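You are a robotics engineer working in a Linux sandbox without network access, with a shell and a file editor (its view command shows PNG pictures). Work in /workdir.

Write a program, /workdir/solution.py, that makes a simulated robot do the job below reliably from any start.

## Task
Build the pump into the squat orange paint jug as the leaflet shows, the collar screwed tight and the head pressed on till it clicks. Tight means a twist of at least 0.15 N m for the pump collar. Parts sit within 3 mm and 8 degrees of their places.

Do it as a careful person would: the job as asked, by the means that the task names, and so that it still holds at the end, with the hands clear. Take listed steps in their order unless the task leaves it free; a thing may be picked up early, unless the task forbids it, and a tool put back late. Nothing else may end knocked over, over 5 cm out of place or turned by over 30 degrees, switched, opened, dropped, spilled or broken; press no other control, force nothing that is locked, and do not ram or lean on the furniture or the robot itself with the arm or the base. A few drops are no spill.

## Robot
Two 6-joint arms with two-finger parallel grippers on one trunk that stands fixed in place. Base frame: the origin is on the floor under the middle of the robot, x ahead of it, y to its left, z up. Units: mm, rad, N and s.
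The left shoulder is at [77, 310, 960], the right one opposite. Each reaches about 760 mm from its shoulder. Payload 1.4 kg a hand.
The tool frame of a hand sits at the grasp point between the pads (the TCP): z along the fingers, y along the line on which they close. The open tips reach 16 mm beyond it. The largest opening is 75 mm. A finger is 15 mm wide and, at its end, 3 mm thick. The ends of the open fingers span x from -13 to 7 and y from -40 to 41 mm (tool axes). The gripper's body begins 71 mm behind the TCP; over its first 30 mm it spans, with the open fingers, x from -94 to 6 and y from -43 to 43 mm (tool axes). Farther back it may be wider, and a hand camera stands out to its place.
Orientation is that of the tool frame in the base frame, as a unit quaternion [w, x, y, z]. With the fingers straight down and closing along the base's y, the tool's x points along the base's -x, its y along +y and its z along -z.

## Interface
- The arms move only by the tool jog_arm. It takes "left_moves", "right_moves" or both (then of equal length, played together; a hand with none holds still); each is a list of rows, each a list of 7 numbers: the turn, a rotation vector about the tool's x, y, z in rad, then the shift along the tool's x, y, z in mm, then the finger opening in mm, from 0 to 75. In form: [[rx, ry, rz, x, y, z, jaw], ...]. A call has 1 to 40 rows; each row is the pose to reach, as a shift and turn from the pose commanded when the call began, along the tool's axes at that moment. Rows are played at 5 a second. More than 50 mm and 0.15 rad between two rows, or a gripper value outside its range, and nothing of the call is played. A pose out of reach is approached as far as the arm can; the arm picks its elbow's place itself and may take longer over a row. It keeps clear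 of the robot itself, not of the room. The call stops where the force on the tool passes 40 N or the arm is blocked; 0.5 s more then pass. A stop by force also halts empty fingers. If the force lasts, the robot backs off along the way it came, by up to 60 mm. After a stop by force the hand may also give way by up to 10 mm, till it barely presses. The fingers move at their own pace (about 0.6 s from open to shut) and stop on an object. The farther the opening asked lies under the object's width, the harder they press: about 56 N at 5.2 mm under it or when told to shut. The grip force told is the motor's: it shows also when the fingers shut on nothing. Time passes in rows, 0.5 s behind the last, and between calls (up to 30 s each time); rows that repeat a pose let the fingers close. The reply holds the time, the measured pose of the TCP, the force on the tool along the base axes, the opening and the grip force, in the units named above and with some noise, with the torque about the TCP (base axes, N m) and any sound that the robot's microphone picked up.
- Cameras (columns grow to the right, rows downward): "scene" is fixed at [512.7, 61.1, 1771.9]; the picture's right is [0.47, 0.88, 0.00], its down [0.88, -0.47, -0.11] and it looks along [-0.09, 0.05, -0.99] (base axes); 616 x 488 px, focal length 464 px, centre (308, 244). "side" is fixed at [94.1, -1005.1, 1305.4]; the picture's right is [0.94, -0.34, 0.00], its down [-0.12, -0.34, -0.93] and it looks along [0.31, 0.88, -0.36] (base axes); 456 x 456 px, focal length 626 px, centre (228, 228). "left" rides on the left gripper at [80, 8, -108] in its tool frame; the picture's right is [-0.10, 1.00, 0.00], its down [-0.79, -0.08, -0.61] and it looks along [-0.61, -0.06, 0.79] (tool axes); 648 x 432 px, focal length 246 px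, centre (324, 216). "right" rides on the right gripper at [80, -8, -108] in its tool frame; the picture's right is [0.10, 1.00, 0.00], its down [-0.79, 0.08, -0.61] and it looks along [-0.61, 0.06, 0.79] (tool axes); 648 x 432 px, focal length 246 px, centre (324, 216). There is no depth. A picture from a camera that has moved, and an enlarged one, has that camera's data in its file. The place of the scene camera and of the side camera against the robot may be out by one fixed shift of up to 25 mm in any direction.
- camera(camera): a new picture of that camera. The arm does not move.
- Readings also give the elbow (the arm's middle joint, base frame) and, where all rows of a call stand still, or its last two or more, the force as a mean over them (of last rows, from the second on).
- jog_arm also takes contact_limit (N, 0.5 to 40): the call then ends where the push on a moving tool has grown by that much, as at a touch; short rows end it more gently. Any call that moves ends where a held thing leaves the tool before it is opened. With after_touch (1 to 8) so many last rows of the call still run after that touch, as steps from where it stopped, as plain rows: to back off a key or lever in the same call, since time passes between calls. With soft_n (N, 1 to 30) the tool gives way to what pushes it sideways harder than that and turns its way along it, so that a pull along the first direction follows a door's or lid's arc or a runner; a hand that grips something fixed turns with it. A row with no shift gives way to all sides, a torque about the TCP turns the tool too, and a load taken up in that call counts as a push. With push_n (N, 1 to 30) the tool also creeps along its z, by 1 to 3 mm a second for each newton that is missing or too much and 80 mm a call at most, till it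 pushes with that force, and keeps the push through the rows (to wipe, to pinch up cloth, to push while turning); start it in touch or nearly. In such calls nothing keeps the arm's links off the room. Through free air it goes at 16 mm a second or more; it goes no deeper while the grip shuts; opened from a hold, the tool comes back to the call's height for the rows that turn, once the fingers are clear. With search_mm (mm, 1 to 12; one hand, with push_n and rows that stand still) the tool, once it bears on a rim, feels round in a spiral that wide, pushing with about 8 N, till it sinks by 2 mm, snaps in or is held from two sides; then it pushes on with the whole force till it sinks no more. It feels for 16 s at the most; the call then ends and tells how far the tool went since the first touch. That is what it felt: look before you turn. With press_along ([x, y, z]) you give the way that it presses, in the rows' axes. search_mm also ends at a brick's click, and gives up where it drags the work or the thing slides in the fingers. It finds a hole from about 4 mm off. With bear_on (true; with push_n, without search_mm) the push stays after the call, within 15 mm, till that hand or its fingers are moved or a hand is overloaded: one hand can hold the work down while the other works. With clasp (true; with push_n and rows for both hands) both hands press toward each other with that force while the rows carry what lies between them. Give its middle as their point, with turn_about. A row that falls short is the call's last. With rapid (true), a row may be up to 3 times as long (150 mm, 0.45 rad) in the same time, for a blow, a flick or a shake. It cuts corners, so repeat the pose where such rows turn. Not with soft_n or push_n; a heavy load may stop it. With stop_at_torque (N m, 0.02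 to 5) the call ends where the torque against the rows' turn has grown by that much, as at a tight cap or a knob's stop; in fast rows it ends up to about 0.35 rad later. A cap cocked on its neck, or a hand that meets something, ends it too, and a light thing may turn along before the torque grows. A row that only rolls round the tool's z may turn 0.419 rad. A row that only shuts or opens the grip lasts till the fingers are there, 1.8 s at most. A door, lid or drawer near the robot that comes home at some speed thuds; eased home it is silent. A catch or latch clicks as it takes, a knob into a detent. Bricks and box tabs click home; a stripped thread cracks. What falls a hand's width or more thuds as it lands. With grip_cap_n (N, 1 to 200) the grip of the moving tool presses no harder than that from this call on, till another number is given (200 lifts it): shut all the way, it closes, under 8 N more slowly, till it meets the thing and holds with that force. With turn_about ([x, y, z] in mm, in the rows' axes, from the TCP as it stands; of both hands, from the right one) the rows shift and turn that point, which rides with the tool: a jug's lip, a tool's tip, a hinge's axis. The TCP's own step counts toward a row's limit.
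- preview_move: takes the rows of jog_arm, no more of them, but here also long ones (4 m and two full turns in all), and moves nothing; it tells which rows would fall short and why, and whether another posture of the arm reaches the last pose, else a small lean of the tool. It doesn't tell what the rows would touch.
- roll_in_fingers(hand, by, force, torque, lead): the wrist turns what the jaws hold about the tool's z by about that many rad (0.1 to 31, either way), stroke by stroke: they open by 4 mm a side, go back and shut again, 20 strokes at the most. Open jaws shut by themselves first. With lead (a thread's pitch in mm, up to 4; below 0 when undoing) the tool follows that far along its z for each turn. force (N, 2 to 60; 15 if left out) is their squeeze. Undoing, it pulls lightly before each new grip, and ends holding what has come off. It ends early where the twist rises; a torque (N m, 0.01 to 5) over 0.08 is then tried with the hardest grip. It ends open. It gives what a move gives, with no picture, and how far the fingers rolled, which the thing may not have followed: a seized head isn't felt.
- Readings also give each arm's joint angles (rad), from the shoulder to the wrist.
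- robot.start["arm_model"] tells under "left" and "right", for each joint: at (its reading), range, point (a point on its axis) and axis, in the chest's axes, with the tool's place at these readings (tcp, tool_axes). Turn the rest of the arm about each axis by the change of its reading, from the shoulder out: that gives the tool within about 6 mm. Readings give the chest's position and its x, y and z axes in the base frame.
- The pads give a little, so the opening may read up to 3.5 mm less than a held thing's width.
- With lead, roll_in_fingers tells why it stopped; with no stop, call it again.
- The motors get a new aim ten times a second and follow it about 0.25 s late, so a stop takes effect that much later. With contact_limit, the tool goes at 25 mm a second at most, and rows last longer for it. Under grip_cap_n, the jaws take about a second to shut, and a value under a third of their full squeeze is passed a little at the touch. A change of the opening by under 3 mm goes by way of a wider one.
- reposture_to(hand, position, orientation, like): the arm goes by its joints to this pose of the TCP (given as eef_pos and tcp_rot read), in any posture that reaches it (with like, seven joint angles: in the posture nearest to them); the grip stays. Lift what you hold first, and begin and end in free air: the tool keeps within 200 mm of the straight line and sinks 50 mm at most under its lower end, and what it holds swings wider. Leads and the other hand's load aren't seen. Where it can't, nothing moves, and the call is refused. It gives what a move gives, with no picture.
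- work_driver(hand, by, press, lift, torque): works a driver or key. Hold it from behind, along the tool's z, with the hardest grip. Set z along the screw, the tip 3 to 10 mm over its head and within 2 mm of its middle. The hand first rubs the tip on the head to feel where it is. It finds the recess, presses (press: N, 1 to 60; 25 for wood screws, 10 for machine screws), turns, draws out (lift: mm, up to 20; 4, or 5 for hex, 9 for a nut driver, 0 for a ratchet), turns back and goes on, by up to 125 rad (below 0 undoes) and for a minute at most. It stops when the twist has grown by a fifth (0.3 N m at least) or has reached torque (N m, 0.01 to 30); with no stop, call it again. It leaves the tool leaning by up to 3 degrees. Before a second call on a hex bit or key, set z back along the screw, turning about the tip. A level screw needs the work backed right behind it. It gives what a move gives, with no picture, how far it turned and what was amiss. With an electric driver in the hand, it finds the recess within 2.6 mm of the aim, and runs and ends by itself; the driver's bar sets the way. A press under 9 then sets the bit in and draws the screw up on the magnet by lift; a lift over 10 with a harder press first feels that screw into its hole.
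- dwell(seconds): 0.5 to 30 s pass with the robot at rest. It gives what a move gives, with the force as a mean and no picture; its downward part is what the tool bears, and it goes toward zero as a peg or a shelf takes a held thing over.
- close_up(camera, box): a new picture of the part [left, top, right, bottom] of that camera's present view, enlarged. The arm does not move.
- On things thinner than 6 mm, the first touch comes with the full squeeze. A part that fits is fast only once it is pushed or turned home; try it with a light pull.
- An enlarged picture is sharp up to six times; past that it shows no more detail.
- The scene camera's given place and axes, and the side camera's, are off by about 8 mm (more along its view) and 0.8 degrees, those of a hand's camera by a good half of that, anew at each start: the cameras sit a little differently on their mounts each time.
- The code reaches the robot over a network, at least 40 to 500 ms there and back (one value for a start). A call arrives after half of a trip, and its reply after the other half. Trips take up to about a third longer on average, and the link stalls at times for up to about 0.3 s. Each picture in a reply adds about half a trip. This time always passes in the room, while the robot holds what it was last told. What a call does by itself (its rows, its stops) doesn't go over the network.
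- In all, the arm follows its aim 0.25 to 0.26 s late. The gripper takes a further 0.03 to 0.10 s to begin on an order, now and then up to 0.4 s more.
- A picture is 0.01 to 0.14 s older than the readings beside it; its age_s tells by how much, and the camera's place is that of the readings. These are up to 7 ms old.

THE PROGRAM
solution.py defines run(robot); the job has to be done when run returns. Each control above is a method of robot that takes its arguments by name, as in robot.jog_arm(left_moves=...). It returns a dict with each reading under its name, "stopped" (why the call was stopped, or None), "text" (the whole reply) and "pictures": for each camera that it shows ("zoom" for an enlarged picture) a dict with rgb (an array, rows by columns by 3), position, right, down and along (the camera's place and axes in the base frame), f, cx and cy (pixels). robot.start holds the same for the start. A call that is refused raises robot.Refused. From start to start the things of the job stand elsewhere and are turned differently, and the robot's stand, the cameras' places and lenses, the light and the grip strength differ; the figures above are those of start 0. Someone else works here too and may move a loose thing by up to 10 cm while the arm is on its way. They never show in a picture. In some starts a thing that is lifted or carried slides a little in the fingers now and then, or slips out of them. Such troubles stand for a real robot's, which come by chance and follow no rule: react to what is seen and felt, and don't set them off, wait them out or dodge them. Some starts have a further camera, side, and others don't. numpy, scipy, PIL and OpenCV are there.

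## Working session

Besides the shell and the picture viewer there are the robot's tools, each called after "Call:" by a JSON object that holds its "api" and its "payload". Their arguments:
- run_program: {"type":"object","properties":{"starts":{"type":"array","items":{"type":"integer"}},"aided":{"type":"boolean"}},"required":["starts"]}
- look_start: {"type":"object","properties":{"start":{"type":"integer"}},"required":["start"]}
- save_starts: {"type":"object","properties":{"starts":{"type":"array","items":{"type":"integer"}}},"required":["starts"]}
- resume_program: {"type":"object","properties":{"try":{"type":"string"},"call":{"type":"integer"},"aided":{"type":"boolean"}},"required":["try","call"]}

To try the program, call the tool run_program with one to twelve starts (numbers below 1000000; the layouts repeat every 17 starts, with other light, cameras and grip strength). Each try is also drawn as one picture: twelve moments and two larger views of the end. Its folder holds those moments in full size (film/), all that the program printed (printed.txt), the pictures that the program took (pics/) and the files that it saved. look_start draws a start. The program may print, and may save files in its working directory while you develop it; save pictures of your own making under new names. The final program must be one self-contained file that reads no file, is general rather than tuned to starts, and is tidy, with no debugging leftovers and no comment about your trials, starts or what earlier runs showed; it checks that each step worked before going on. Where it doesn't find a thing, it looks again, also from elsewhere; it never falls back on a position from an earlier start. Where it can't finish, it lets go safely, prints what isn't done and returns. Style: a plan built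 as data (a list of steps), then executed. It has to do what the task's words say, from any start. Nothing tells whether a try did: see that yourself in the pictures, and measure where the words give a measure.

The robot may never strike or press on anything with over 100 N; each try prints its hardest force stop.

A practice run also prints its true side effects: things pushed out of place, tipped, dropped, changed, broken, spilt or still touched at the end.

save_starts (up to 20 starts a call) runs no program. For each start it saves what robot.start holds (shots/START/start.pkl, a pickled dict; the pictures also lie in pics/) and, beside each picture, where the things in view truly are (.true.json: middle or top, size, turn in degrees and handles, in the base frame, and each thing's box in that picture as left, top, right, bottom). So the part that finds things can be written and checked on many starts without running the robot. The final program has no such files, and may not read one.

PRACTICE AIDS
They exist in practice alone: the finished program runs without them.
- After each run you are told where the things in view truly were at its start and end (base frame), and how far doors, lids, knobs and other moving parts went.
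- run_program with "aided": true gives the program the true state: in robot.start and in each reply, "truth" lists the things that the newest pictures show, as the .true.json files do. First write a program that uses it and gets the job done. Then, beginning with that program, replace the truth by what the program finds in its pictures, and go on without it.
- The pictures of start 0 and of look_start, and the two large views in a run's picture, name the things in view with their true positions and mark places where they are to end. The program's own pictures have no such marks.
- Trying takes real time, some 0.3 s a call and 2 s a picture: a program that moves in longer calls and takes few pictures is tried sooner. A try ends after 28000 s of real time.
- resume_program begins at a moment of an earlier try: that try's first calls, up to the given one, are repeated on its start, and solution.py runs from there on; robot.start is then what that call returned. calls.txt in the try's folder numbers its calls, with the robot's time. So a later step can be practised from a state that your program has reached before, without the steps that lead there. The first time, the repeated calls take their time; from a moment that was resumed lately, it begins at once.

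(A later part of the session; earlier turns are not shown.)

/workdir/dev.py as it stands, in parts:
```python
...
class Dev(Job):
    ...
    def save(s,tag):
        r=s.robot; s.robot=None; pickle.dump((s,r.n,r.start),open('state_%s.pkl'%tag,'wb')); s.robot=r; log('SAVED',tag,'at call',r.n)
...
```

```bash
cd /workdir && cat src/b_parts.py src/c_sight.py
```

```text
# ---------------------------------------------------------------- the things of the job and the hands (mm)

EDGE = True
TABLE = 740.0
NECK_TOP = 134.4
LABEL_HALF = np.radians(66)


def slab(half_x, half_y, height):
    return [box((-half_x, half_x), (-half_y, half_y), (0, height - 0.6), rims=(0,)),
            box((0.3 - half_x, half_x - 0.3), (0.3 - half_y, half_y - 0.3), (1, height - 0.3), rims=(height - 0.3,))]


SHAPES = {
    "jug": [Lathe([(0, 0), (45, 0), (49.4, 0.7, EDGE), (52.35, 7.3), (52.35, 80.6), (51.5, 88), (47.7, 95.1),
                   (40.4, 100.9), (29, 109), (19, 116.3), (19, NECK_TOP, EDGE), (15.65, NECK_TOP, EDGE),
                   (14.4, 133.2, EDGE), (14.4, 100), (0, 100)])],
    "label": [Label(52.5, LABEL_HALF, 13.6, 66)],
    "barrel": [Lathe([(0, 0), (3.6, 0, EDGE), (4.45, 1), (4.45, 54.5), (5.4, 54.5, EDGE), (13.5, 68.8, EDGE),
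                      (13.5, 122.1), (18.5, 122.1, EDGE), (18.5, 125.1, EDGE), (13.5, 125.1), (13.5, 137.2, EDGE),
                      (11.7, 137.2, EDGE), (10.4, 136, EDGE), (10.4, 80), (0, 80)])],
    "ball": [Ball((0, 0, 7), 7)],
    "spring": [Coil(8.6, 0.82, (0, 1, 10, 11), (0.8, 2.3, 31.7, 33.2))],
    "piston": [Lathe([(0, 0), (9, 0, EDGE), (9.93, 1.15), (9.93, 13.9, EDGE), (5.94, 16), (5.94, 69.1),
                      (4.95, 70.2, EDGE), (0, 70.2)])],
    "collar": [Lathe([(0, 0), (24.1, 0, EDGE), (24.1, 18.6, EDGE), (17.5, 18.6), (17.5, 32.1, EDGE),
                      (6.7, 32.1, EDGE), (6.7, 10), (0, 10)])],
    "ring": [Lathe([(0, 0), (11.4, 0, EDGE), (11.4, 13, EDGE), (7.1, 13, EDGE), (6.6, 1), (0, 1)])],
    "head": [Lathe([(0, 0), (9.35, 0, EDGE), (9.35, 10.9), (13.9, 12.8, EDGE), (16.5, 25, EDGE), (13.9, 27.9, EDGE),
                    (0, 27.9)]),
             rod((0, -17, 19), (0, -57, 19), 3.95), rod((0, -61, 19), (0, -64.4, 7), 3.95)],
    "board": slab(75, 60, 11.9) + [
        Lathe([(0, 12), (17.8, 12, EDGE), (17.8, 95.3, EDGE), (14.7, 95.3, EDGE), (14.7, 13), (0, 13)], pose((-35, 25, 0))),
        Lathe([(0, 12), (13.3, 12), (13.3, 25.7), (10.9, 25.7, EDGE), (10.9, 13), (0, 13)], pose((-35, -30, 0))),
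        rod((40, -30, 12), (40, -30, 15), 7, drawn=False)],
    "block": slab(45, 35, 11.7) + [rod((-20, 0, 11), (-20, 0, 22), 5, drawn=False),
                                   rod((22, 0, 11), (22, 0, 36), 8, drawn=False)],
}

# Where the parts stand on their holders, and their play there (mm and degrees).
HOLDERS = {
    "barrel": ("board", upright(-35, 25, 12), [0.5, 0.5, 0.2, 0.8, 0.8, 0]),
    "piston": ("board", upright(-35, -30, 12), [0.5, 0.5, 0.2, 0.8, 0.8, 0]),
    "spring": ("board", upright(40, 25, 12), [0.5, 0.5, 0.2, 0.8, 0.8, 0]),
    "ball": ("board", upright(40, -30, 14), [0.5, 0.5, 0.3, 0, 0, 0]),
    "head": ("block", upright(-20, 0, 22.15, np.pi / 2), [0.4, 0.4, 0.3, 1, 1, 2]),
}

PAD = np.array([0.5, 0.0, 10.0])
FINGER = ((16, -5.7, 0.1, 3.0), (-10.6, -27.3, 0.5, 7.6), (-50.3, -67.4, 4.2, 24.0), (-64, -94, 4.2, 24.6))
PALM = [box((-94, 6), (-45, 45), (-101, -64)), rod((-43, 0, -101), (-43, 0, -250), 34, drawn=False)]


def finger(sign):
    """One finger with its pad at y = 0. FINGER lists its sections as z, back edge, inner face and outer face."""
    solids = []
    for k, sections in enumerate(zip(FINGER, FINGER[1:])):
        corners = [(x, sign * y, z) for z, back, inner, outer in sections for x in (back, 6.5) for y in (inner, outer)]
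        edges = [(corners[3], corners[7]), (corners[0], corners[4]), (corners[2], corners[3]), (corners[2], corners[0])]
        solids.append(Hull(corners, edges[:(4, 2, 0)[k]]))
    return solids


def camera_mount(sign):
    along = unit([-0.609, -0.0595 * sign, 0.7909])
    down = unit(np.cross(along, [-0.0973 * sign, 0.9953, 0]))
    return pose((80, 8 * sign, -107.7), np.c_[np.cross(down, along), down, along])


def hand_spheres(opening):
    """Rows of x, y, z and radius that cover a hand, with more room to spare the farther they lie from the tips."""
    rows = [(x, y, -84, 28) for x in (-78, -44, -10) for y in (-32, 0, 32)]
    rows += [(-43, 0, z, 55) for z in (-135, -185, -235)] + [(86, 0, -116, 25), (55, 0, -128, 18), (25, 0, -135, 18)]
    levels = np.array(FINGER[::-1])
    for z in (14.5, 9, 2, -6, -15, -25, -37, -50):
        back, inner, outer = (np.interp(z, levels[:, 0], levels[:, k]) for k in (1, 2, 3))
        radius = (outer - inner) / 2
        rows += [(x, sign * (opening / 2 + inner + radius), z, radius + (14.5 - z) * 0.08)
                 for x in np.linspace(back + radius, 6.5 - radius, 4) for sign in (1, -1)]
    return np.array(rows, float)


def leaning(yaw, lean):
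    """The tool's axes with the fingers closing level and pointing down and toward yaw."""
    return rot(UP * yaw) @ rot([0, -lean, 0]) @ np.diag([-1.0, 1.0, -1.0])
# ---------------------------------------------------------------- what is believed about the room

SWELL = 0.15


class Frame:
    """A rigid thing or a camera, placed against its parent."""

    def __init__(self, name, parent, T, solids=()):
        self.name, self.parent, self.T, self.solids = name, parent, T, list(solids)
        self.slot = None
        self.shown = True
        self.rest = None

    def world(self):
        return self.T if self.parent is None else self.parent.world() @ self.T

    def chain(self):
        return [self] + ([] if self.parent is None else self.parent.chain())

    def present(self):
        return all(link.shown for link in self.chain())

    def point(self, z=0.0):
        return apply(self.world(), UP * z)


class View:
    """A picture together with the frame of the camera that took it."""

    def __init__(self, camera, picture):
        self.camera = camera
        self.rgb = np.asarray(picture["rgb"], np.float32)
        self.f = picture["f"]
        self.centre = np.array([picture["cx"], picture["cy"]]) - 0.5
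        self.size = np.array(self.rgb.shape[1::-1])
        self.smooth = cv2.GaussianBlur(self.rgb, (0, 0), 0.8)
        self.maps = {}

    def project(self, points):
        local = apply(inv(self.camera.world()), points)
        return self.f * local[..., :2] / np.maximum(local[..., 2:], 1.0) + self.centre, local[..., 2]

    def ray(self, pixel):
        return self.camera.world()[:3, :3] @ np.r_[(np.asarray(pixel) - self.centre) / self.f, 1.0]

    def on_level(self, pixel, z):
        eye, way = self.camera.point(), self.ray(pixel)
        return eye + way * (z - eye[2]) / min(way[2], -1e-3)

    def inside(self, pixels, margin=3):
        return ((pixels > margin) & (pixels < self.size - 1 - margin)).all(-1)

    def edge_map(self, cell):
        """Evidence for an edge in each cell of so many pixels, for eight directions of its normal."""
        if cell not in self.maps:
            smoothing = 1.0 + cell / 5
            image = cv2.GaussianBlur(self.rgb, (0, 0), smoothing)
            gx, gy = (cv2.Scharr(image, -1, dx, 1 - dx, scale=1 / 32) for dx in (1, 0))
            xx, xy, yy = (cv2.transform(a * b, np.ones((1, 3))) for a, b in ((gx, gx), (gx, gy), (gy, gy)))
            power, norm = (xx + yy) / (xx + yy + (5.0 / smoothing) ** 2), np.sqrt((xx - yy) ** 2 + 4 * xy * xy) + 1e-6
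            cosine, sine, layers = (xx - yy) / (2 * norm), xy / norm, []
            for angle in np.arange(8, dtype=np.float32) * np.float32(np.pi / 4):
                layer = power * np.square(np.square(0.5 + cosine * np.cos(angle) + sine * np.sin(angle)))
                layer = cv2.resize(layer, tuple(-(-self.size // cell)), interpolation=cv2.INTER_AREA)
                layers.append(cv2.GaussianBlur(layer, (0, 0), 1.2))
            self.maps[cell] = np.array(layers) - 0.7 * np.mean(layers, 0)
        return self.maps[cell]

    def edges_near(self, pixels, normals, span):
        """Offsets and strengths of the best few edges along each normal."""
        steps = np.arange(-span - 1, span + 1.01, 0.5 if span < 8 else 1.0)
        along = np.c_[-normals[:, 1], normals[:, 0]]
        profile = 0
        for side in (-1.5, 0.0, 1.5):
            at = ((pixels + side * along)[:, None] + steps[None, :, None] * normals[:, None]).astype(np.float32)
            profile = profile + cv2.remap(self.smooth, at[..., 0], at[..., 1], cv2.INTER_CUBIC,
                                          borderMode=cv2.BORDER_REPLICATE) / 3
        pitch = steps[1] - steps[0]
        slope = np.linalg.norm(np.gradient(profile, pitch, axis=1), axis=2)
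        before, here, after = slope[:, :-2], slope[:, 1:-1], slope[:, 2:]
        peaks = np.where((here >= before) & (here > after), here, 0)
        offsets = steps[1:-1] + pitch * 0.5 * (before - after) / np.minimum(before - 2 * here + after, -1e-6)
        best = np.argsort(-peaks, axis=1)[:, :4]
        strength = np.take_along_axis(peaks, best, 1)
        return np.where(strength > 0, np.take_along_axis(offsets, best, 1), 0), strength


class Belief:
    """All frames with their joint uncertainty; pictures refine it by matching the outlines of the known shapes."""

    def __init__(self):
        self.frames = []
        self.cover = np.zeros((0, 0))
        self.random = np.random.default_rng(0)

    def add(self, name, parent, T, solids=(), sigma=None):
        frame = Frame(name, parent, T, solids)
        self.frames.append(frame)
        if sigma is not None:
            frame.slot = slice(len(self.cover), len(self.cover) + 6)
            self.cover = np.pad(self.cover, (0, 6))
            self.loosen(frame, sigma)
        return frame

    def loosen(self, frame, sigma, about=None):
        """sigma: three shifts in mm and three turns in degrees, of the frame or of a pose given in it."""
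        root = np.diag(np.array(sigma) * [1, 1, 1, *[np.pi / 180] * 3] + 1e-6)
        if about is not None:
            root = np.kron(np.eye(2), about[:3, :3]) @ root
            root[:3] += np.cross(about[:3, 3], root[3:].T).T
        self.cover[frame.slot, frame.slot] += root @ root.T

    def carry(self, frame, matrix):
        self.cover[frame.slot, :] = matrix @ self.cover[frame.slot, :]
        self.cover[:, frame.slot] = self.cover[:, frame.slot] @ matrix.T

    def copy(self):
        return [(frame.T, frame.parent, frame.shown, frame.rest) for frame in self.frames], self.cover.copy()

    def restore(self, copy):
        for frame, state in zip(self.frames, copy[0]):
            frame.T, frame.parent, frame.shown, frame.rest = state
        self.cover = copy[1].copy()

    def place(self, frame, parent, T, sigma, about=None):
        frame.parent, frame.T, frame.shown, frame.rest = parent, T, True, (T, np.array(sigma), about)
        self.cover[frame.slot, :] = self.cover[:, frame.slot] = 0
        self.loosen(frame, sigma, about)

    def jostle(self, frame, share):
        """Shakes a frame within the play that it was placed with: a share of what was learned since is lost."""
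        T, sigma, about = frame.rest
        keep = np.r_[np.full(5, np.sqrt(1 - share ** 2)), 1]
        frame.T = T @ nudge(keep * twist_of(inv(T) @ frame.T))
        self.carry(frame, np.diag(keep))
        self.loosen(frame, share * sigma, about)

    def shift(self, delta):
        for frame in self.frames:
            if frame.slot is not None:
                frame.T = frame.T @ nudge(delta[frame.slot])

    def rates(self, frame, points, ways):
        """How far points that ride on the frame move along the given ways, for a change of each unknown."""
        J = np.zeros((len(points), len(self.cover)))
        for link in frame.chain():
            if link.slot is not None:
                W = link.world()
                J[:, link.slot] = np.c_[ways @ W[:3, :3], np.cross(points - W[:3, 3], ways) @ W[:3, :3]]
        return J

    def tie(self, frame, camera, sigma):
        """Takes in that the camera sees the frame's origin in the believed direction, within sigma mm."""
        points = np.tile(frame.point(), (2, 1))
        across = swing(UP, unit(frame.point() - camera.point())).T[:2]
        J = self.rates(frame, points, across) - self.rates(camera, points, across)
        self.cover = self.cover - self.cover @ J.T @ np.linalg.solve(J @ self.cover @ J.T + sigma ** 2 * np.eye(2), J @ self.cover)

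    def in_sight(self, view, points):
        """Which of the points lie in the picture with nothing known in front of them."""
        pixels, depth = view.project(points)
        keep = view.inside(pixels) & (depth > 15)
        for frame in self.frames:
            if not frame.solids or not frame.present():
                continue
            back = inv(frame.world())
            eye, local = apply(back, view.camera.point()), apply(back, points)
            for solid in frame.solids:
                near = keep & passes_within(eye, local, solid.centre, solid.reach)
                if near.any():
                    keep[near] = ~solid.hides(eye, local[near])
        return keep

    def outline(self, view, frames, gap=4.0):
        """The visible outline samples of the frames in a view."""
        eye = view.camera.point()
        found = []
        for index, frame in enumerate(frames):
            W = frame.world()
            for solid in frame.solids:
                pixel, depth = view.project(apply(W, solid.centre))
                if not solid.drawn or depth < 15:
                    continue
                if not view.inside(pixel, -2.5 * solid.reach * view.f / depth):
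                    continue
                spacing = max(gap * depth / view.f, 0.4)
                points, tangents, normals = solid.outline(apply(inv(W), eye), spacing)
                ones = np.ones(len(points))
                found.append((apply(W, points), tangents @ W[:3, :3].T, normals @ W[:3, :3].T,
                              index * ones.astype(int), spacing * ones))
        if not found:
            return None
        points, tangents, normals, owner, spacing = (np.concatenate(x) for x in zip(*found))
        pixels, depth = view.project(points)
        keep = self.in_sight(view, points + 0.2 * normals)
        if keep.sum() < 3:
            return None
        across = unit(view.project(points + 0.05 * tangents)[0] - pixels)[:, ::-1] * [1, -1]
        outward = ((view.project(points + 0.05 * normals)[0] - pixels) * across).sum(1) / 0.05
        samples = dict(points=points, pixels=pixels, normals=across, outward=outward, owner=owner, spacing=spacing,
                       scale=view.f / depth)
        return {key: value[keep] for key, value in samples.items()}

    def pixel_rates(self, view, frames, samples, directions):
        """How far each sample moves along a direction of the picture, for a change of each unknown."""
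        W = view.camera.world()
        slant = (samples["pixels"] - view.centre) / view.f
        ways = (np.c_[directions, -(directions * slant).sum(1)] * samples["scale"][:, None]) @ W[:3, :3].T
        J = -self.rates(view.camera, samples["points"], ways)
        for index in np.unique(samples["owner"]):
            mine = samples["owner"] == index
            J[mine] += self.rates(frames[index], samples["points"][mine], ways[mine])
        return J

    def seek(self, view, frames):
        """A wide random search for the change of the unknowns that lays the outlines on the picture's edges."""
        samples = self.outline(view, frames, 5.0)
        if samples is None:
            return np.zeros(len(self.cover))
        crowd = np.bincount(samples["owner"])[samples["owner"]]
        pick = self.random.random(len(crowd)) < 260 * crowd ** -0.5 / (crowd ** -0.5).sum()
        samples = {key: value[pick] for key, value in samples.items()}
        count = pick.sum()
        J = np.concatenate([self.pixel_rates(view, frames, samples, np.tile(d, (count, 1))) for d in np.eye(2)])
        root = np.linalg.cholesky(self.cover + 1e-10 * np.eye(len(self.cover)))
        _, sizes, basis = np.linalg.svd(J @ root / np.sqrt(count), full_matrices=False)
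        basis, sizes = basis[sizes > 0.7], sizes[sizes > 0.7]
        if len(sizes) == 0 or sizes[0] < 1.5:
            return np.zeros(len(self.cover))
        moves = (J @ root @ basis.T).astype(np.float32)
        layer = np.round(np.arctan2(samples["normals"][:, 1], samples["normals"][:, 0]) * 8 / np.pi).astype(int) % 8
        home = samples["pixels"].T.ravel().astype(np.float32)

        def merit(guesses, cell):
            at = np.rint(home + guesses.astype(np.float32) @ moves.T).astype(np.int32)
            u, v = np.clip(at[:, :count], 0, view.size[0] - 1), np.clip(at[:, count:], 0, view.size[1] - 1)
            seen = (u == at[:, :count]) & (v == at[:, count:])
            met = view.edge_map(cell)[layer, v // cell, u // cell] * seen
            return met.mean(1) * (1.5 + 1.25 * cell) - 0.006 * (guesses ** 2).sum(1)

        guesses = self.random.normal(size=(5000, len(sizes))) * np.clip(sizes / 8, 0.3, 1.2)
        guesses[0] = 0
        for cell, kept in ((4, 150), (4, 80), (2, 60), (2, 40), (2, 30), (1, 20), (1, 10), (1, 5)):
            order = np.argsort(-merit(guesses, cell))
            best = guesses[order[:kept]]
            jumps = self.random.normal(size=(1500, len(sizes))) * np.minimum(1.25 * cell / sizes, 0.6)
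            jumps *= self.random.random(jumps.shape) < max(0.35, 2 / len(sizes))
            guesses = np.concatenate([best, best[self.random.integers(kept, size=len(jumps))] + jumps])
        return root @ basis.T @ best[0]

    def match(self, view, frames, width):
        """Linear equations that pull the outlines onto the edges within about width pixels of them."""
        samples = self.outline(view, frames)
        if samples is None:
            return None
        samples["J"] = self.pixel_rates(view, frames, samples, samples["normals"])
        samples["offsets"], strength = view.edges_near(samples["pixels"], samples["normals"], np.ceil(2.5 * width + 1))
        samples["trust"] = strength ** 2 / (strength ** 2 + 3.0 ** 2) * (strength / strength.max(1)[:, None].clip(1e-3)) ** 0.5
        samples["noise"] = 0.6 ** 2 + (0.12 * samples["scale"]) ** 2 * np.maximum(8 / samples["spacing"], 1)
        return samples

    @staticmethod
    def weigh(samples, moved, width):
        width = np.maximum(width, 0.12 * samples["scale"])[:, None]
        odds = samples["trust"] * np.exp(-0.5 * ((samples["offsets"] - moved[:, None]) / width) ** 2)
        total = odds.sum(1)
        return (odds * samples["offsets"]).sum(1) / (total + 1e-9), total / (total + 0.25)

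    def refine(self, view, frames, start):
        """Takes in a view. Returns for each frame its count of visible samples and the share that met an edge.

        Light and shade make things look a little stouter or slimmer, so each outline may also swell as a whole.
        """
        size = len(self.cover)
        root = np.linalg.cholesky(self.cover + 1e-10 * np.eye(size))
        self.shift(start)
        done = np.linalg.solve(root, start)
        for width in (3.0, 2.0, 1.4, 1.0):
            samples = self.match(view, frames, width)
            if samples is None:
                return {frame: (0, 0.0) for frame in frames}
            mine = samples["owner"][:, None] == np.arange(len(frames))
            A = np.c_[samples["J"] @ root, mine * SWELL * samples["outward"][:, None]]
            step = np.zeros(A.shape[1])
            for _ in range(4):
                target, met = self.weigh(samples, A @ step, width)
                weighted = A.T * met / samples["noise"]
                stiffness = np.eye(len(step)) + weighted @ A
                step = np.linalg.solve(stiffness, weighted @ target - np.pad(done, (0, len(frames))))
            self.shift(root @ step[:size])
            done += step[:size]
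        cover = root @ np.linalg.inv(stiffness)[:size, :size] @ root.T
        self.cover = (cover + cover.T) / 2
        return {frame: (own.sum(), met @ own / (0.8 * max(own.sum(), 1))) for frame, own in zip(frames, mine.T)}
```

```bash
cd /workdir && cat dev2.py; ls runs | tail -8; grep -n "TROUBLE" runs/035_start3004/dev.log; grep -n "=====" runs/035_start3004/dev.log; tail -60 runs/035_start3004/dev.log | cut -c1-230
```

```text
from dev import *
class Faulty(Dev):
    faults={}
    def due(s,kind,name):
        if name in s.faults.get(kind,()):
            s.faults[kind].remove(name); say('INJECT',kind,name,'call',s.robot.n); return True
    def choose_spin(s,part,arm):
        if s.due('back',part.name): return None
        if s.due('jug',part.name): s.jug.T=pose((35,45,0))@s.jug.T
        return super().choose_spin(part,arm)
    def choose_grip(s,part):
        if s.due('shift',part.name):
            b=s.base_of(s.things[part.name]); b.T=pose((-45,30,0))@b.T@upright(0,0,0,.2)
        return super().choose_grip(part)
    def drop(s,arm):
        w=arm.width; s.robot.jog_arm(**{arm.side+'_moves':[[0,0,0,0,0,0,w+9]]*3}); s.jaws(arm,0)
    def slide(s,arm,goal,*a):
        if arm.held and goal[2,3]>arm.tool.point()[2]+30 and s.due('low',arm.held.name):
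            super().slide(arm,raised(arm.tool.world(),18)); s.drop(arm)
        super().slide(arm,goal,*a)
    def offer(s,part):
        if part.name in s.faults.get('lifted',()):
            arm=s.pick(part); s.due('lifted',part.name); s.drop(arm)
        return super().offer(part)
    def line_up(s,part,arm,gate,spin):
        super().line_up(part,arm,gate,spin)
        if gate is part.gates[0] and s.due('over',part.name): s.drop(arm)
def start_no(): return int(os.getcwd().split('start')[-1])
034_start2010
034_start2011
035_start3000
035_start3002
035_start3004
035_start3005
035_start3011
035_start3013
44:TROUBLE call 31 pic 17 Lost('it has lost the barrel')
81:TROUBLE call 59 pic 31 Lost('it has lost the ball')
116:TROUBLE call 94 pic 43 Lost('it has lost the spring')
154:TROUBLE call 135 pic 57 Lost('it has lost the piston')
186:TROUBLE call 158 pic 75 Trouble('no hand can take the piston to the jug')
187:TROUBLE call 158 pic 75 Trouble('no hand can take the piston to the jug')
188:TROUBLE call 158 pic 75 Trouble('no hand can take the piston to the jug')
189:TROUBLE call 158 pic 75 Trouble('no hand can take the piston to the jug')
1:===== 0 find the things
19:===== 1 put the barrel into the jug
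54:===== 2 put the ball into the barrel
88:===== 3 put the spring on the ball
122:===== 4 put the piston on the spring
  #102 settle r True calls 1 from [ 0.6  0.5 17.1] left [-0.1  0.1  0.5] tol 1.5 2.5
p046 #103 right f869 0.7s dtool [ 0.5  0.4 -0.2] piston:182/0.99 board:280/0.97 rightF:150/0.96 rightF:167/0.93
  #107 settle r True calls 4 from [0.5 0.5 5.1] left [-0.  -0.7 -0.6] tol 1.0 1.0
  #108 jaws r 0 -> 10.9 F [-0.2 -0.4  0. ] grip 25.6
  #109 drive r 10 asked [-0. -0. 40.] err [ 0.1  0.1 -1.6] F [ 0.  -0.9 -1.4] w 10.9 q3 1.3
p047 #110 right f768 0.5s dtool [ 0.7  1.  -2.2] held [-0.5  0.1 -0.1  0.1 -0.3 -0.1] piston:250/0.98 board:372/0.96 rightF:73/0.90 rightF:67/0.96
  #111 drive r 26 asked [ 130.1 -265.5  122.2] err [-0.3  0.7 -0.9] F [3.  2.1 0.5] w 10.9 q3 1.4
p048 #112 right f245 0.6s dtool [-2.5  1.4  3.9] held [-0.9 -0.2  1.  -0.1  1.5  0. ] jug:41/1.00 barrel:129/0.93 piston:92/0.99 board:15/1.02 rightF:61/0.97 rightF:56/0.97
  #113 drive l 25 asked [ 174.8 -364.5  -33.5] err [ 0.7  2.9 -0.5] F [-2.2  2.3 -1. ] w 75.0 q3 1.4
p049 #114 left f245 0.7s dtool [-1.8 -0.7  0.4] held [ 0.8 -0.1 -1.1 -0.  -1.2  0. ] jug:86/0.96 barrel:60/0.87 piston:43/0.96 collar:73/0.90 ring:34/0.93 head:37/0.85 block:33/0.97 leftF:67/0.99 leftF:64/0.94 rightF:12/0.91 right
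p050 #115 left f1243 0.4s dtool [-0.3 -0.7  0.2] held [ 0.7 -0.1 -1.1 -0.  -0.9  0. ] barrel:207/0.90 piston:218/0.96 leftF:95/0.89 rightF:25/0.94 rightF:10/0.61
  #116 drive r 7 asked [  3.4  -1.  -21.3] err [ 0.4 -0.2  1.2] F [-0.5  0.6  1.6] w 10.9 q3 1.4
  #116 settle r True calls 1 from [-2.9  2.2 21.3] left [ 0.6 -0.2  1.2] tol 0.6 2.0
p051 #117 left f1473 0.8s dtool [ 0.3  0.3 -0.1] held [-0.1 -0.   0.1 -0.1  0.2  0.1] jug:183/0.91 barrel:338/0.93 piston:204/0.92 head:136/0.93 leftF:90/0.88
p052 #118 right f988 0.6s dtool [-0.5 -0.2 -0.1] held [-0.1  0.   0.3  0.  -0.  -0. ] jug:137/0.96 barrel:419/0.97 piston:218/0.95
  #126 settle r False calls 8 from [ 1.1 -0.6  1.6] left [-0.6 -0.8 -1.7] tol 0.6 2.0
p053 #127 left f1473 0.7s dtool [-0.1 -0.2  0.2] held [-0.  -0.   0.1 -0.1  0.1  0.1] jug:183/0.92 barrel:292/0.95 piston:210/0.91 head:145/0.92 leftF:77/0.90
p054 #128 right f1001 0.8s dtool [-0.2 -0.2  0. ] held [-0.   0.1  0.2  0.2 -0.  -0.1] jug:135/0.96 barrel:398/0.97 piston:236/0.96
  #131 settle r True calls 3 from [-0.6 -1.1 -2.3] left [ 0.2 -0.1  1.7] tol 0.6 2.0
p055 #132 left f1473 1.1s dtool [ 0.1  0.1 -0.2] held [-0.1 -0.   0.1 -0.1 -0.   0.1] jug:183/0.92 barrel:336/0.92 piston:205/0.93 head:141/0.93 leftF:90/0.88
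p056 #133 right f994 1.0s dtool [ 0.   0.1 -0. ] held [ 0.1  0.  -0.   0.1  0.1 -0.1] jug:128/0.95 barrel:411/0.97 piston:220/0.95
LINED piston 0 pics 6 off [1.1 0.1 5.8] tilt 0.3
INJECT over piston call 133
TROUBLE call 135 pic 57 Lost('it has lost the piston')
  #136 jaws r 14.1 -> 14.1 F [-0.3 -1.   0.4] grip 0.0
  #137 drive l 25 asked [-174.   365.5   32.5] err [ 0.  -0.2  1.3] F [1.2 0.5 0.7] w 75.0 q3 2.1
  #138 drive r 25 asked [-258.8 -306.6   13.1] err [ 1.  -0.   1.5] F [ 1.9 -0.2  0.1] w 14.1 q3 2.1
p057 #139 left f1473 0.6s dtool [ 2.3 -1.6  3.2] jug:19/1.03 leftF:158/0.93
p058 #140 left f1473 0.8s dtool [ 0.7 -0.2 -0.6] jug:103/0.83 piston:171/0.50 board:695/0.86 block:14/0.99 leftF:7/0.59
p059 #141 right f1473 0.7s dtool [ 0.7 -0.4 -2.2] jug:73/0.98 barrel:109/0.94 piston:7/1.02 rightF:189/0.92 rightF:75/0.67
p060 #142 right f1473 0.6s dtool [ 0.4 -0.1 -4.5] piston:101/0.43 board:581/0.94
p061 #143 scene f468 0.3s dtool jug:39/0.98 barrel:55/0.95 collar:58/0.95 ring:35/0.93 head:38/0.96 board:146/0.94 block:43/0.99
p062 #144 scene f2803 0.6s dtool jug:239/0.98 barrel:279/0.97 head:59/0.97 block:96/0.94
SPOT piston scene False [563.8 -91.2 895.5] yaw -119 None
p063 #145 left f245 0.5s dtool [ 3.5 -2.  -0.5] jug:28/0.93 collar:47/0.89 ring:32/0.88 head:35/0.80 board:167/0.96 block:22/0.95 leftF:67/0.99 leftF:64/0.99
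SPOT piston left False [563.8 -91.2 895.4] yaw -119 None
p064 #146 right f245 0.7s dtool [ 1.9 -0.1  0.7] jug:43/0.92 barrel:23/0.96 collar:65/0.98 ring:35/0.96 head:54/0.94 board:130/0.96 block:50/0.94 rightF:68/0.99 rightF:70/0.97
SPOT piston right False [563.8 -91.2 895.3] yaw -119 None
p065 #147 scene f468 0.4s dtool jug:39/0.98 barrel:55/0.95 collar:58/0.96 ring:35/0.94 head:38/0.95 board:146/0.94 block:43/0.99
p066 #148 scene f2803 0.6s dtool jug:239/0.98 barrel:279/0.97 head:59/0.97 block:96/0.94
SPOT piston scene False [563.8 -91.2 895.3] yaw -119 None
p067 #149 left f245 0.3s dtool [ 0.   0.1 -0.4] jug:28/0.93 collar:47/0.88 ring:32/0.86 head:35/0.80 board:167/0.96 block:22/0.93 leftF:67/0.99 leftF:64/0.99
SPOT piston left False [563.8 -91.2 895.3] yaw -119 None
p068 #150 right f245 0.3s dtool [ 0.3 -0.1  0.1] jug:43/0.92 barrel:23/0.95 collar:65/0.98 ring:35/0.96 head:55/0.94 board:130/0.96 block:50/0.93 rightF:68/0.99 rightF:70/0.98
SPOT piston right False [563.8 -91.2 895.3] yaw -119 None
  #151 drive l 19 asked [  27.4 -246.7   30.7] err [1.2 1.4 0.4] F [ 1.4 -0.1 -0.1] w 75.0 q3 2.0
  #152 drive r 19 asked [ 28.1 249.2  28.7] err [-2.  -0.3  0.6] F [-0.5 -0.9 -1.3] w 14.1 q3 2.0
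p069 #153 scene f468 0.3s dtool jug:39/0.98 barrel:55/0.95 collar:58/0.96 ring:35/0.93 head:38/0.95 board:146/0.93 block:43/1.00
p070 #154 scene f2803 0.6s dtool jug:239/0.98 barrel:279/0.97 head:59/0.97 block:96/0.94
SPOT piston scene False [563.8 -91.2 895.3] yaw -119 None
p071 #155 left f245 0.7s dtool [-1.2  1.8  5.5] jug:63/0.95 barrel:47/0.87 collar:70/0.94 ring:35/0.94 head:52/0.85 board:176/0.89 block:46/0.88 leftF:67/0.99 leftF:64/0.99
p072 #156 left f1473 0.7s dtool [-0.6  1.  -1. ] jug:155/0.92 barrel:255/0.84 piston:58/0.75 head:27/0.90 leftF:154/0.94
p073 #157 left f1473 0.7s dtool [-0.6  0.7 -1. ] jug:164/0.93 barrel:255/0.84 piston:48/0.69 head:48/0.92 leftF:146/0.93
p074 #158 left f1473 0.9s dtool [-0.5  0.8 -0.9] jug:176/0.93 barrel:254/0.84 piston:37/0.76 head:68/0.88 leftF:134/0.93
SPOT piston left True [ 803.6 -273.4  739.9] yaw 0 None
TROUBLE call 158 pic 75 Trouble('no hand can take the piston to the jug')
TROUBLE call 158 pic 75 Trouble('no hand can take the piston to the jug')
TROUBLE call 158 pic 75 Trouble('no hand can take the piston to the jug')
TROUBLE call 158 pic 75 Trouble('no hand can take the piston to the jug')
GAVE UP at put the piston on the spring
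```

```bash
cd /workdir && cat mont.py; cat replay.py; cat ed.py; python3 - <<'E'
from PIL import Image
ims=[Image.open('runs/035_start3004/p%03d.jpg'%k).resize((648,432)) for k in (57,59,62,74)]
W=Image.new('RGB',(1296,864))
for k,i in enumerate(ims): W.paste(i,(k%2*648,k//2*432))
W.save('v/m.png')
E
```

```text
import sys
from PIL import Image, ImageDraw
def mont(files, out, cols=3, w=None, labels=None):
    ims=[Image.open(f).convert('RGB') if isinstance(f,str) else Image.fromarray(f) for f in files]
    if w: ims=[i.resize((w,int(i.height*w/i.width)),Image.LANCZOS) for i in ims]
    W=max(i.width for i in ims);H=max(i.height for i in ims)
    rows=(len(ims)+cols-1)//cols
    M=Image.new('RGB',(W*cols,H*rows))
    for k,i in enumerate(ims):
        d=ImageDraw.Draw(i); 
        lab=labels[k] if labels else (files[k][-32:] if isinstance(files[k],str) else str(k))
        d.text((3,3),lab,fill=(255,255,0))
        M.paste(i,((k%cols)*W,(k//cols)*H))
    M.save(out)
if __name__=='__main__':
    mont(sys.argv[4:],sys.argv[1],int(sys.argv[2]),int(sys.argv[3]) or None)
from dev import *
from mont import mont
import glob
class Dummy:
    Refused=Exception
    def __init__(s,n): s.start=pickle.load(open('/workdir/shots/%d/start.pkl'%(n%17),'rb'))
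_J=None
def load(path,after=False):
    global _J
    d=pickle.load(open(path,'rb'))
    if _J is None: _J=Job(Dummy(0))
    J=_J; fr=J.belief.frames; st,cov=d['after' if after else 'copy']
    J.belief.restore(([(T,None if p is None else fr[p],sh,r or (T,np.array([.6,.6,.2,.5,.5,0]),None)) for (T,p,sh),r in zip(st,d.get('rests',[None]*len(st)))],cov))
    for a in J.arms:
        a.held=next((t for t in J.things.values() if t.parent is a.tool),None)
    cam=next(f for f in fr if f.name==d['cam'])
    v=View(cam,dict(rgb=cv2.imdecode(d['jpg'],1),f=d['f'],cx=d['centre'][0]+.5,cy=d['centre'][1]+.5))
    return J,v,d
def rep_str(rep): return ' '.join('%s:%d/%.2f'%(k.name.replace(' finger','F'),n,sh) for k,(n,sh) in rep.items() if n>5)
def section(v,frame,rr,z0,z1,k=10):
    W=frame.world(); e=apply(inv(W),v.camera.point()); side=unit(np.cross(UP,e))
    R,Z=np.meshgrid(np.arange(-rr,rr,1/k),np.arange(z1,z0,-1/k)); P=apply(W,R[...,None]*side+Z[...,None]*UP)
    px=v.project(P)[0].astype(np.float32); im=np.clip(cv2.remap(v.rgb,px[...,0],px[...,1],cv2.INTER_CUBIC)*1.2,0,255).astype(np.uint8)
    for z in range(int(np.ceil(z0)),int(z1)+1):
        y=int(round((z1-z)*k)); cv2.line(im,(0,y),(14 if z%5==0 else 5,y),(255,0,0),1)
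        if z%10==0: cv2.putText(im,str(z),(16,y+4),0,.4,(255,0,0))
    for s in frame.solids:
        if isinstance(s,Lathe) and np.allclose(s.T,np.eye(4)):
            for r,z in s.rz:
                for sg in(1,-1): cv2.circle(im,(int(round((rr+sg*r)*k)),int(round((z1-z)*k))),2,(0,255,0),-1)
    return im
def sub(path,old,new):
    path='/workdir/src/'+path if '/' not in path and not path.startswith(('dev','replay')) else path
    s=open(path).read()
    assert s.count(old)==1,(path,old[:60],s.count(old))
    open(path,'w').write(s.replace(old,new))
def cut(path,start,end,new):
    path='/workdir/src/'+path if '/' not in path and not path.startswith(('dev','replay')) else path
    s=open(path).read()
    assert s.count(start)==1,(path,start,s.count(start))
    i=s.index(start); j=s.index(end,i+1)
    open(path,'w').write(s[:i]+new+s[j:])
```

View /workdir/v/m.png

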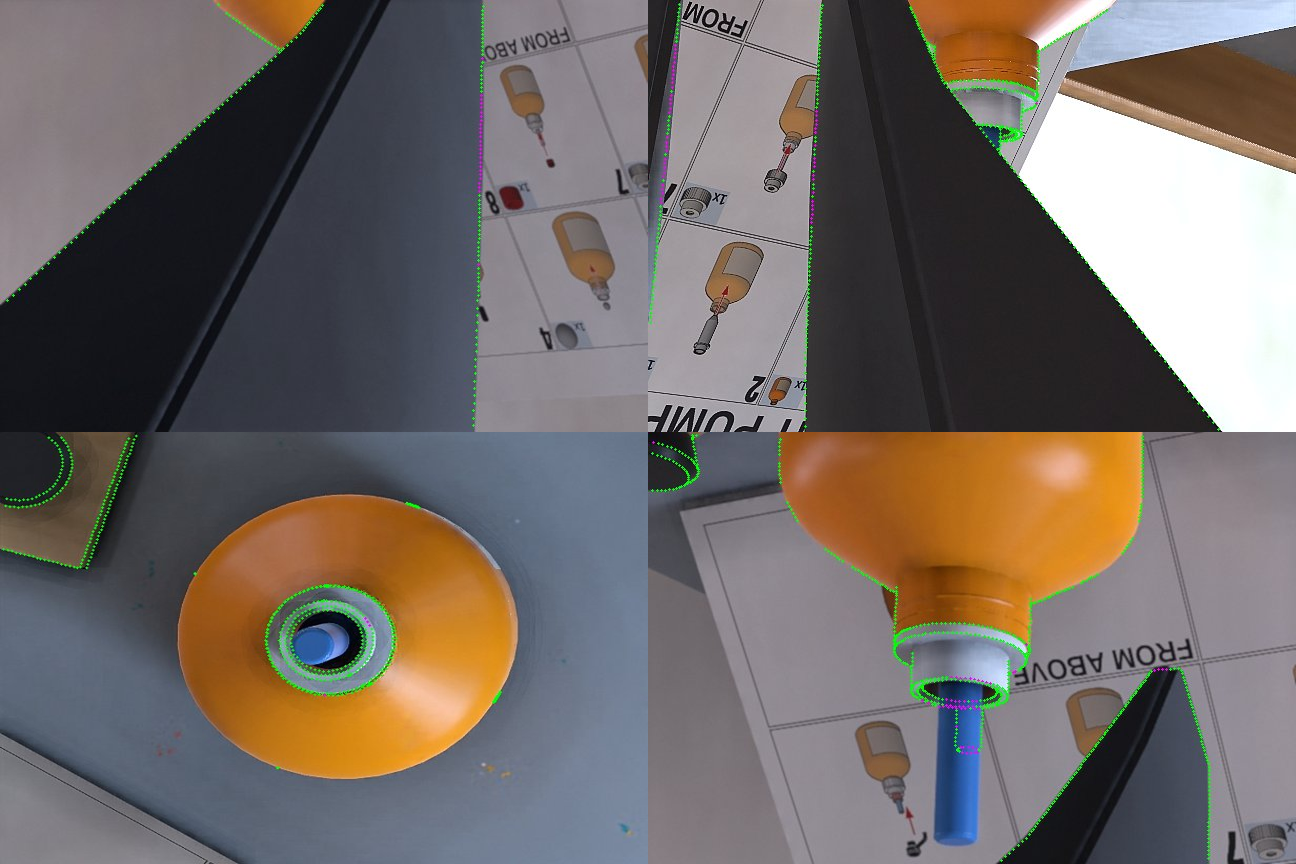

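```bash
cd /workdir && cat src/d_arm.py
```

```text
# ---------------------------------------------------------------- an arm

class Friction:
    """How far the joints come to rest behind their aims, learned on the way.

    The unknowns are a centre and a half width for each joint, and the shift and turn by which the commanded pose
    differs from the program's account of it.
    """

    JUMP = np.array([2.3, 7.0, 5.0, 6.5, 3.5, 3.5]) / 1000
    HALF = np.array([2.2, 13.0, 5.0, 7.0, 5.0, 5.0]) / 1000

    def __init__(self):
        self.mean = np.r_[np.zeros(6), self.HALF, np.zeros(6)]
        self.cover = np.diag(np.r_[0.5 * self.JUMP, 0.5 * self.JUMP, np.zeros(6)] ** 2)
        self.stuck = np.zeros(6)
        self.origin = np.zeros(3)

    def restart(self, origin, shift, turn):
        self.origin, self.mean[12:], self.cover[12:, :], self.cover[:, 12:] = origin, 0, 0, 0
        self.cover[12:, 12:] = np.diag(np.repeat([shift, turn], 3) ** 2)

    def rates(self, way, kinematics):
        T, J, _ = kinematics
        lever = np.eye(6)
        lever[:3, 3:] = np.cross(T[:3, 3] - self.origin, np.eye(3))
        return np.c_[np.eye(6), np.diag(way), np.linalg.solve(J, lever)]

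    def lead(self, way, kinematics):
        return self.rates(way, kinematics) @ self.mean

    def drift(self, travel):
        """Friction and sag change with the posture."""
        keep = np.r_[np.full(12, np.exp(-0.4 * travel - 0.004)), np.ones(6)]
        usual = np.r_[np.zeros(6), self.HALF, self.mean[12:]]
        self.mean = usual + keep * (self.mean - usual)
        fresh = np.r_[0.5 * self.JUMP, 0.4 * self.JUMP, np.zeros(6)] ** 2 * (1 - keep ** 2)
        self.cover = self.cover * np.outer(keep, keep) + np.diag(fresh + np.r_[[0] * 12, [0.1 * travel] * 3, [0] * 3])

    def learn(self, way, lead, kinematics):
        """way is zero for the joints that did not slide."""
        rates = self.rates(way, kinematics)[way != 0]
        miss = lead[way != 0] - rates @ self.mean
        spread = rates @ self.cover @ rates.T + np.diag((0.35 * self.JUMP[way != 0]) ** 2)
        spread += np.diag(np.maximum(miss ** 2 / 6 - np.diag(spread), 0))
        gain = self.cover @ rates.T @ np.linalg.inv(spread)
        self.mean = self.mean + gain @ miss
        self.cover = self.cover - gain @ spread @ gain.T


class Arm:
    """Kinematics, the believed error of the readings, and moves that lead each joint by its friction."""

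    JOINTS = [0, 1, 3, 4, 5, 6]
    OFFSETS = 0.025
    STIFFNESS = np.array([80.0, 80.0, 80.0, 10.0, 10.0, 10.0])
    EASY = np.array([0.0, 0.6, 1.3, 0.7, np.pi / 2, 0.0])

    def __init__(self, robot, side, belief):
        self.side, self.sign, self.belief = side, 1 if side == "left" else -1, belief
        model = robot.start["arm_model"][side]
        chest = pose(robot.start["chest position"], squared(np.transpose(robot.start["chest axes"])))
        self.zero, self.range = np.array(model["at"])[self.JOINTS], np.array(model["range"])[self.JOINTS]
        self.points = apply(chest, np.array(model["point"])[self.JOINTS])
        self.axes = unit(np.array(model["axis"])[self.JOINTS]) @ chest[:3, :3].T
        self.home = chest @ pose(model["tcp"], squared(np.transpose(model["tool_axes"])))
        self.screws = np.zeros((6, 4, 4))
        for screw, axis, point in zip(self.screws, self.axes, self.points):
            screw[:3, :3], screw[:3, 3] = np.cross(np.eye(3), axis), np.cross(point, axis)
        self.friction = Friction()
        self.jaw = 75.0
        self.held, self.hold_width = None, 0.0
        self.read = belief.add(side + " reading", None, np.eye(4))
        self.tool = belief.add(side + " hand", self.read, np.eye(4), PALM, [0] * 6)
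        self.camera = belief.add(side, self.tool, camera_mount(self.sign), sigma=[2.5, 2.5, 5.5, 0.35, 0.35, 0.35])
        self.fingers = [belief.add(side + " finger", self.tool, np.eye(4), finger(sign)) for sign in (1, -1)]
        self.q = None
        self.take(robot.start)
        self.doubt(np.full(6, self.OFFSETS))
        self.aim = self.q
        self.friction.restart(self.read.point(), 1.5, 0.007)

    def kinematics(self, q):
        """The tool's pose, its shift and turn with each joint (base axes) and the joints' places, for any postures."""
        angles = np.asarray(q) - self.zero
        T = np.broadcast_to(np.eye(4), angles.shape[:-1] + (4, 4))
        axes, points = [], []
        for k, screw in enumerate(self.screws):
            axes.append(T[..., :3, :3] @ self.axes[k])
            points.append(T[..., :3, :3] @ self.points[k] + T[..., :3, 3])
            angle = angles[..., k, None, None]
            T = T @ (np.eye(4) + np.sin(angle) * screw + (1 - np.cos(angle)) * screw @ screw)
        T = T @ self.home
        axes, points = np.stack(axes, -2), np.stack(points, -2)
        return T, np.concatenate([np.cross(axes, T[..., None, :3, 3] - points), axes], -1).swapaxes(-1, -2), points

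    def forward(self, q):
        return self.kinematics(q)[0]

    def solve(self, poses, seed=None):
        """Postures for many poses, and how far each keeps from the joints' limits (below zero: out of reach)."""
        poses = np.reshape(poses, (-1, 4, 4))
        q = np.tile(self.EASY if seed is None else seed, (len(poses), 1))
        if seed is None:
            q[:, 0] = self.bearing(poses[:, :3, 3]) * self.axes[0, 2]
        scale = np.array([1, 1, 1, 200, 200, 200])
        for _ in range(25):
            T, J, _ = self.kinematics(q)
            turn = Rotation.from_matrix(poses[:, :3, :3] @ T[:, :3, :3].swapaxes(1, 2)).as_rotvec()
            miss, J = np.c_[poses[:, :3, 3] - T[:, :3, 3], turn] * scale, J * scale[:, None]
            if np.abs(miss).max() < 0.002:
                break
            step = np.linalg.solve(J.swapaxes(1, 2) @ J + 20 * np.eye(6), J.swapaxes(1, 2) @ miss[..., None])[..., 0]
            q = q + step / np.maximum(np.abs(step).max(1, keepdims=True) / 0.4, 1)
            q = np.clip(q, self.range[:, 0] - 0.2, self.range[:, 1] + 0.2)
        margin = np.minimum(q - self.range[:, 0], self.range[:, 1] - q) - [0, 0, 0.3, 0, 0.15, 0]
        return q, np.where(np.abs(miss).max(1) < 0.3, margin.min(1), -1.0)

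    def bearing(self, points):
        away = np.asarray(points) - self.points[0]
        return np.arctan2(away[..., 1], away[..., 0])

    def own_rates(self, q):
        """How the tool shifts and turns with each joint, along its own axes."""
        T, J, _ = self.kinematics(q)
        return np.kron(np.eye(2), T[:3, :3].T) @ J

    def doubt(self, joint_sigmas):
        rates = self.own_rates(self.q) * joint_sigmas
        self.belief.cover[self.tool.slot, self.tool.slot] += rates @ rates.T

    def posture(self):
        """The posture that the arm is believed truly to have."""
        return self.solve(self.tool.world(), self.q)[0][0]

    def offsets(self):
        return self.posture() - self.q

    def spheres(self, postures, opening=None):
        """Centres, for each posture, and radii of spheres that cover the arm, its hand and its load."""
        hand = hand_spheres(max(self.width, self.jaw) if opening is None else opening)
        if self.held is not None:
            skin = apply(self.held.T, np.concatenate([solid.skin() for solid in self.held.solids]))
            hand = np.r_[hand, np.c_[skin, np.ones(len(skin))]]
        tools, _, joints = self.kinematics(np.reshape(postures, (-1, 6)))
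        links = np.concatenate([np.linspace(joints[:, k], joints[:, k + 1], 6, axis=1) for k in (1, 2)], 1)
        centres = hand[:, :3] @ tools[:, :3, :3].swapaxes(1, 2) + tools[:, None, :3, 3]
        return np.concatenate([centres, links], 1), np.r_[hand[:, 3], np.full(links.shape[1], 60.0)]

    def take(self, reply):
        """Takes in new readings. The hand's error is carried along as an error of the joints."""
        before = self.q
        w, x, y, z = reply[self.side + "_tcp_rot"]
        self.read.T = pose(reply[self.side + "_eef_pos"], Rotation.from_quat([x, y, z, w]).as_matrix())
        self.angles = np.array(reply[self.side + "_joint angles"])[self.JOINTS]
        self.q = self.solve(self.read.T, self.angles)[0][0]
        self.width = reply[self.side + "_gripper_width"]
        self.force = np.array(reply[self.side + "_contact_force"])
        self.torque = np.array(reply[self.side + "_torque"])
        for frame, sign in zip(self.fingers, (1, -1)):
            frame.T = pose((0, sign * self.width / 2, 0))
        if before is not None:
            was = self.own_rates(before)
            blame = was.T @ np.linalg.inv(was @ was.T + np.diag(np.repeat([1.5, 0.003], 3) / self.OFFSETS) ** 2)
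            change = np.eye(6) + (self.own_rates(self.q) - was) @ blame
            self.tool.T = nudge(change @ twist_of(self.tool.T))
            self.belief.carry(self.tool, change)
            travel = np.abs(self.q - before)
            self.doubt(np.minimum(0.5 * travel, 0.002) + 0.01 * np.minimum(travel + travel[1:4].max(), 1.2))

    def paced(self, aims):
        """The aims, with more between them where a step would be too long for a row."""
        aims = np.r_[[self.aim], aims]
        shifts, turns = strides(self.forward(aims))
        counts = np.maximum(shifts / 42, turns / 0.125).astype(int) + 1
        return np.concatenate([np.linspace(a, b, count + 1)[1:] for a, b, count in zip(aims, aims[1:], counts)])

    def rows(self, aims):
        """Rows for jog_arm that lead the commanded pose through the given joint aims."""
        steps = inv(self.forward(self.aim)) @ self.forward(np.asarray(aims))
        return [[*map(float, rotvec(T)), *map(float, T[:3, 3]), float(self.jaw)] for T in steps]

    def learn(self, way):
        """Learns from where the joints that slid came to rest, and mends the account of the commanded pose."""
        friction = self.friction
        friction.learn(way, self.aim - self.q, self.kinematics(self.q))
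        error = pose(friction.origin) @ nudge(-friction.mean[12:]) @ pose(-friction.origin)
        self.aim = self.solve(error @ self.forward(self.aim), self.aim)[0][0]
        friction.mean[12:] = 0

    def limited(self, aims):
        return np.clip(aims, self.range[:, 0] + 0.005, self.range[:, 1] - 0.005)

    def led(self, posture, way):
        """The aim that leaves the joints at a posture when they slide the given way."""
        return posture + self.friction.lead(way, self.kinematics(posture))

    def point_rates(self, q, point):
        """How a point of the hand shifts, and the hand turns, with each joint (base axes)."""
        T, J, _ = self.kinematics(q)
        return np.r_[J[:3] + np.cross(J[3:].T, T[:3, :3] @ point).T, J[3:]]

    def strain(self, q, point, push, twist=0.0):
        """How far the aims must lie beyond the joints for a push (N) down at a point and a twist (N m) about it."""
        return self.point_rates(q, point).T @ [0, 0, -push / 1000, 0, 0, twist] / self.STIFFNESS

    def aims_along(self, postures):
        """Joint aims that bring the readings through the postures, and the way each joint slides at the end."""
        steps = np.diff(np.r_[[self.q], postures], axis=0)
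        aims, way = [], np.zeros(6)
        for k, posture in enumerate(postures):
            ahead = steps[k:k + 4].sum(0)
            way = np.where(np.abs(ahead) > 0.25 * Friction.JUMP, np.sign(ahead), way)
            if k == 0:
                aims.append(self.led(self.q, 0.8 * way))
            aims.append(self.led(posture, way))
        run = (np.abs(steps) * np.cumprod((steps * way > 0)[::-1], axis=0)[::-1]).sum(0)
        return self.limited(aims), way * (run > Friction.JUMP)

    def best_slip(self, miss, point, tolerances):
        """Joints move in jumps. Returns the joint steps that are likely to leave the least of a small miss."""
        J, miss = self.point_rates(self.q, point) / tolerances[:, None], miss / tolerances
        best = (np.inf, None)
        for used in (np.arange(1, 64)[:, None] >> np.arange(6)) % 2:
            A = J * used
            step = np.linalg.solve(A.T @ A + 1e2 * np.eye(6), A.T @ miss)
            step = np.sign(step) * np.maximum(np.abs(step), Friction.JUMP) * used
            cost = ((miss - J @ step) ** 2).sum() + ((0.4 * Friction.JUMP * A) ** 2).sum()
            if cost < best[0]:
                best = (cost, step)
        return best[1]
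```

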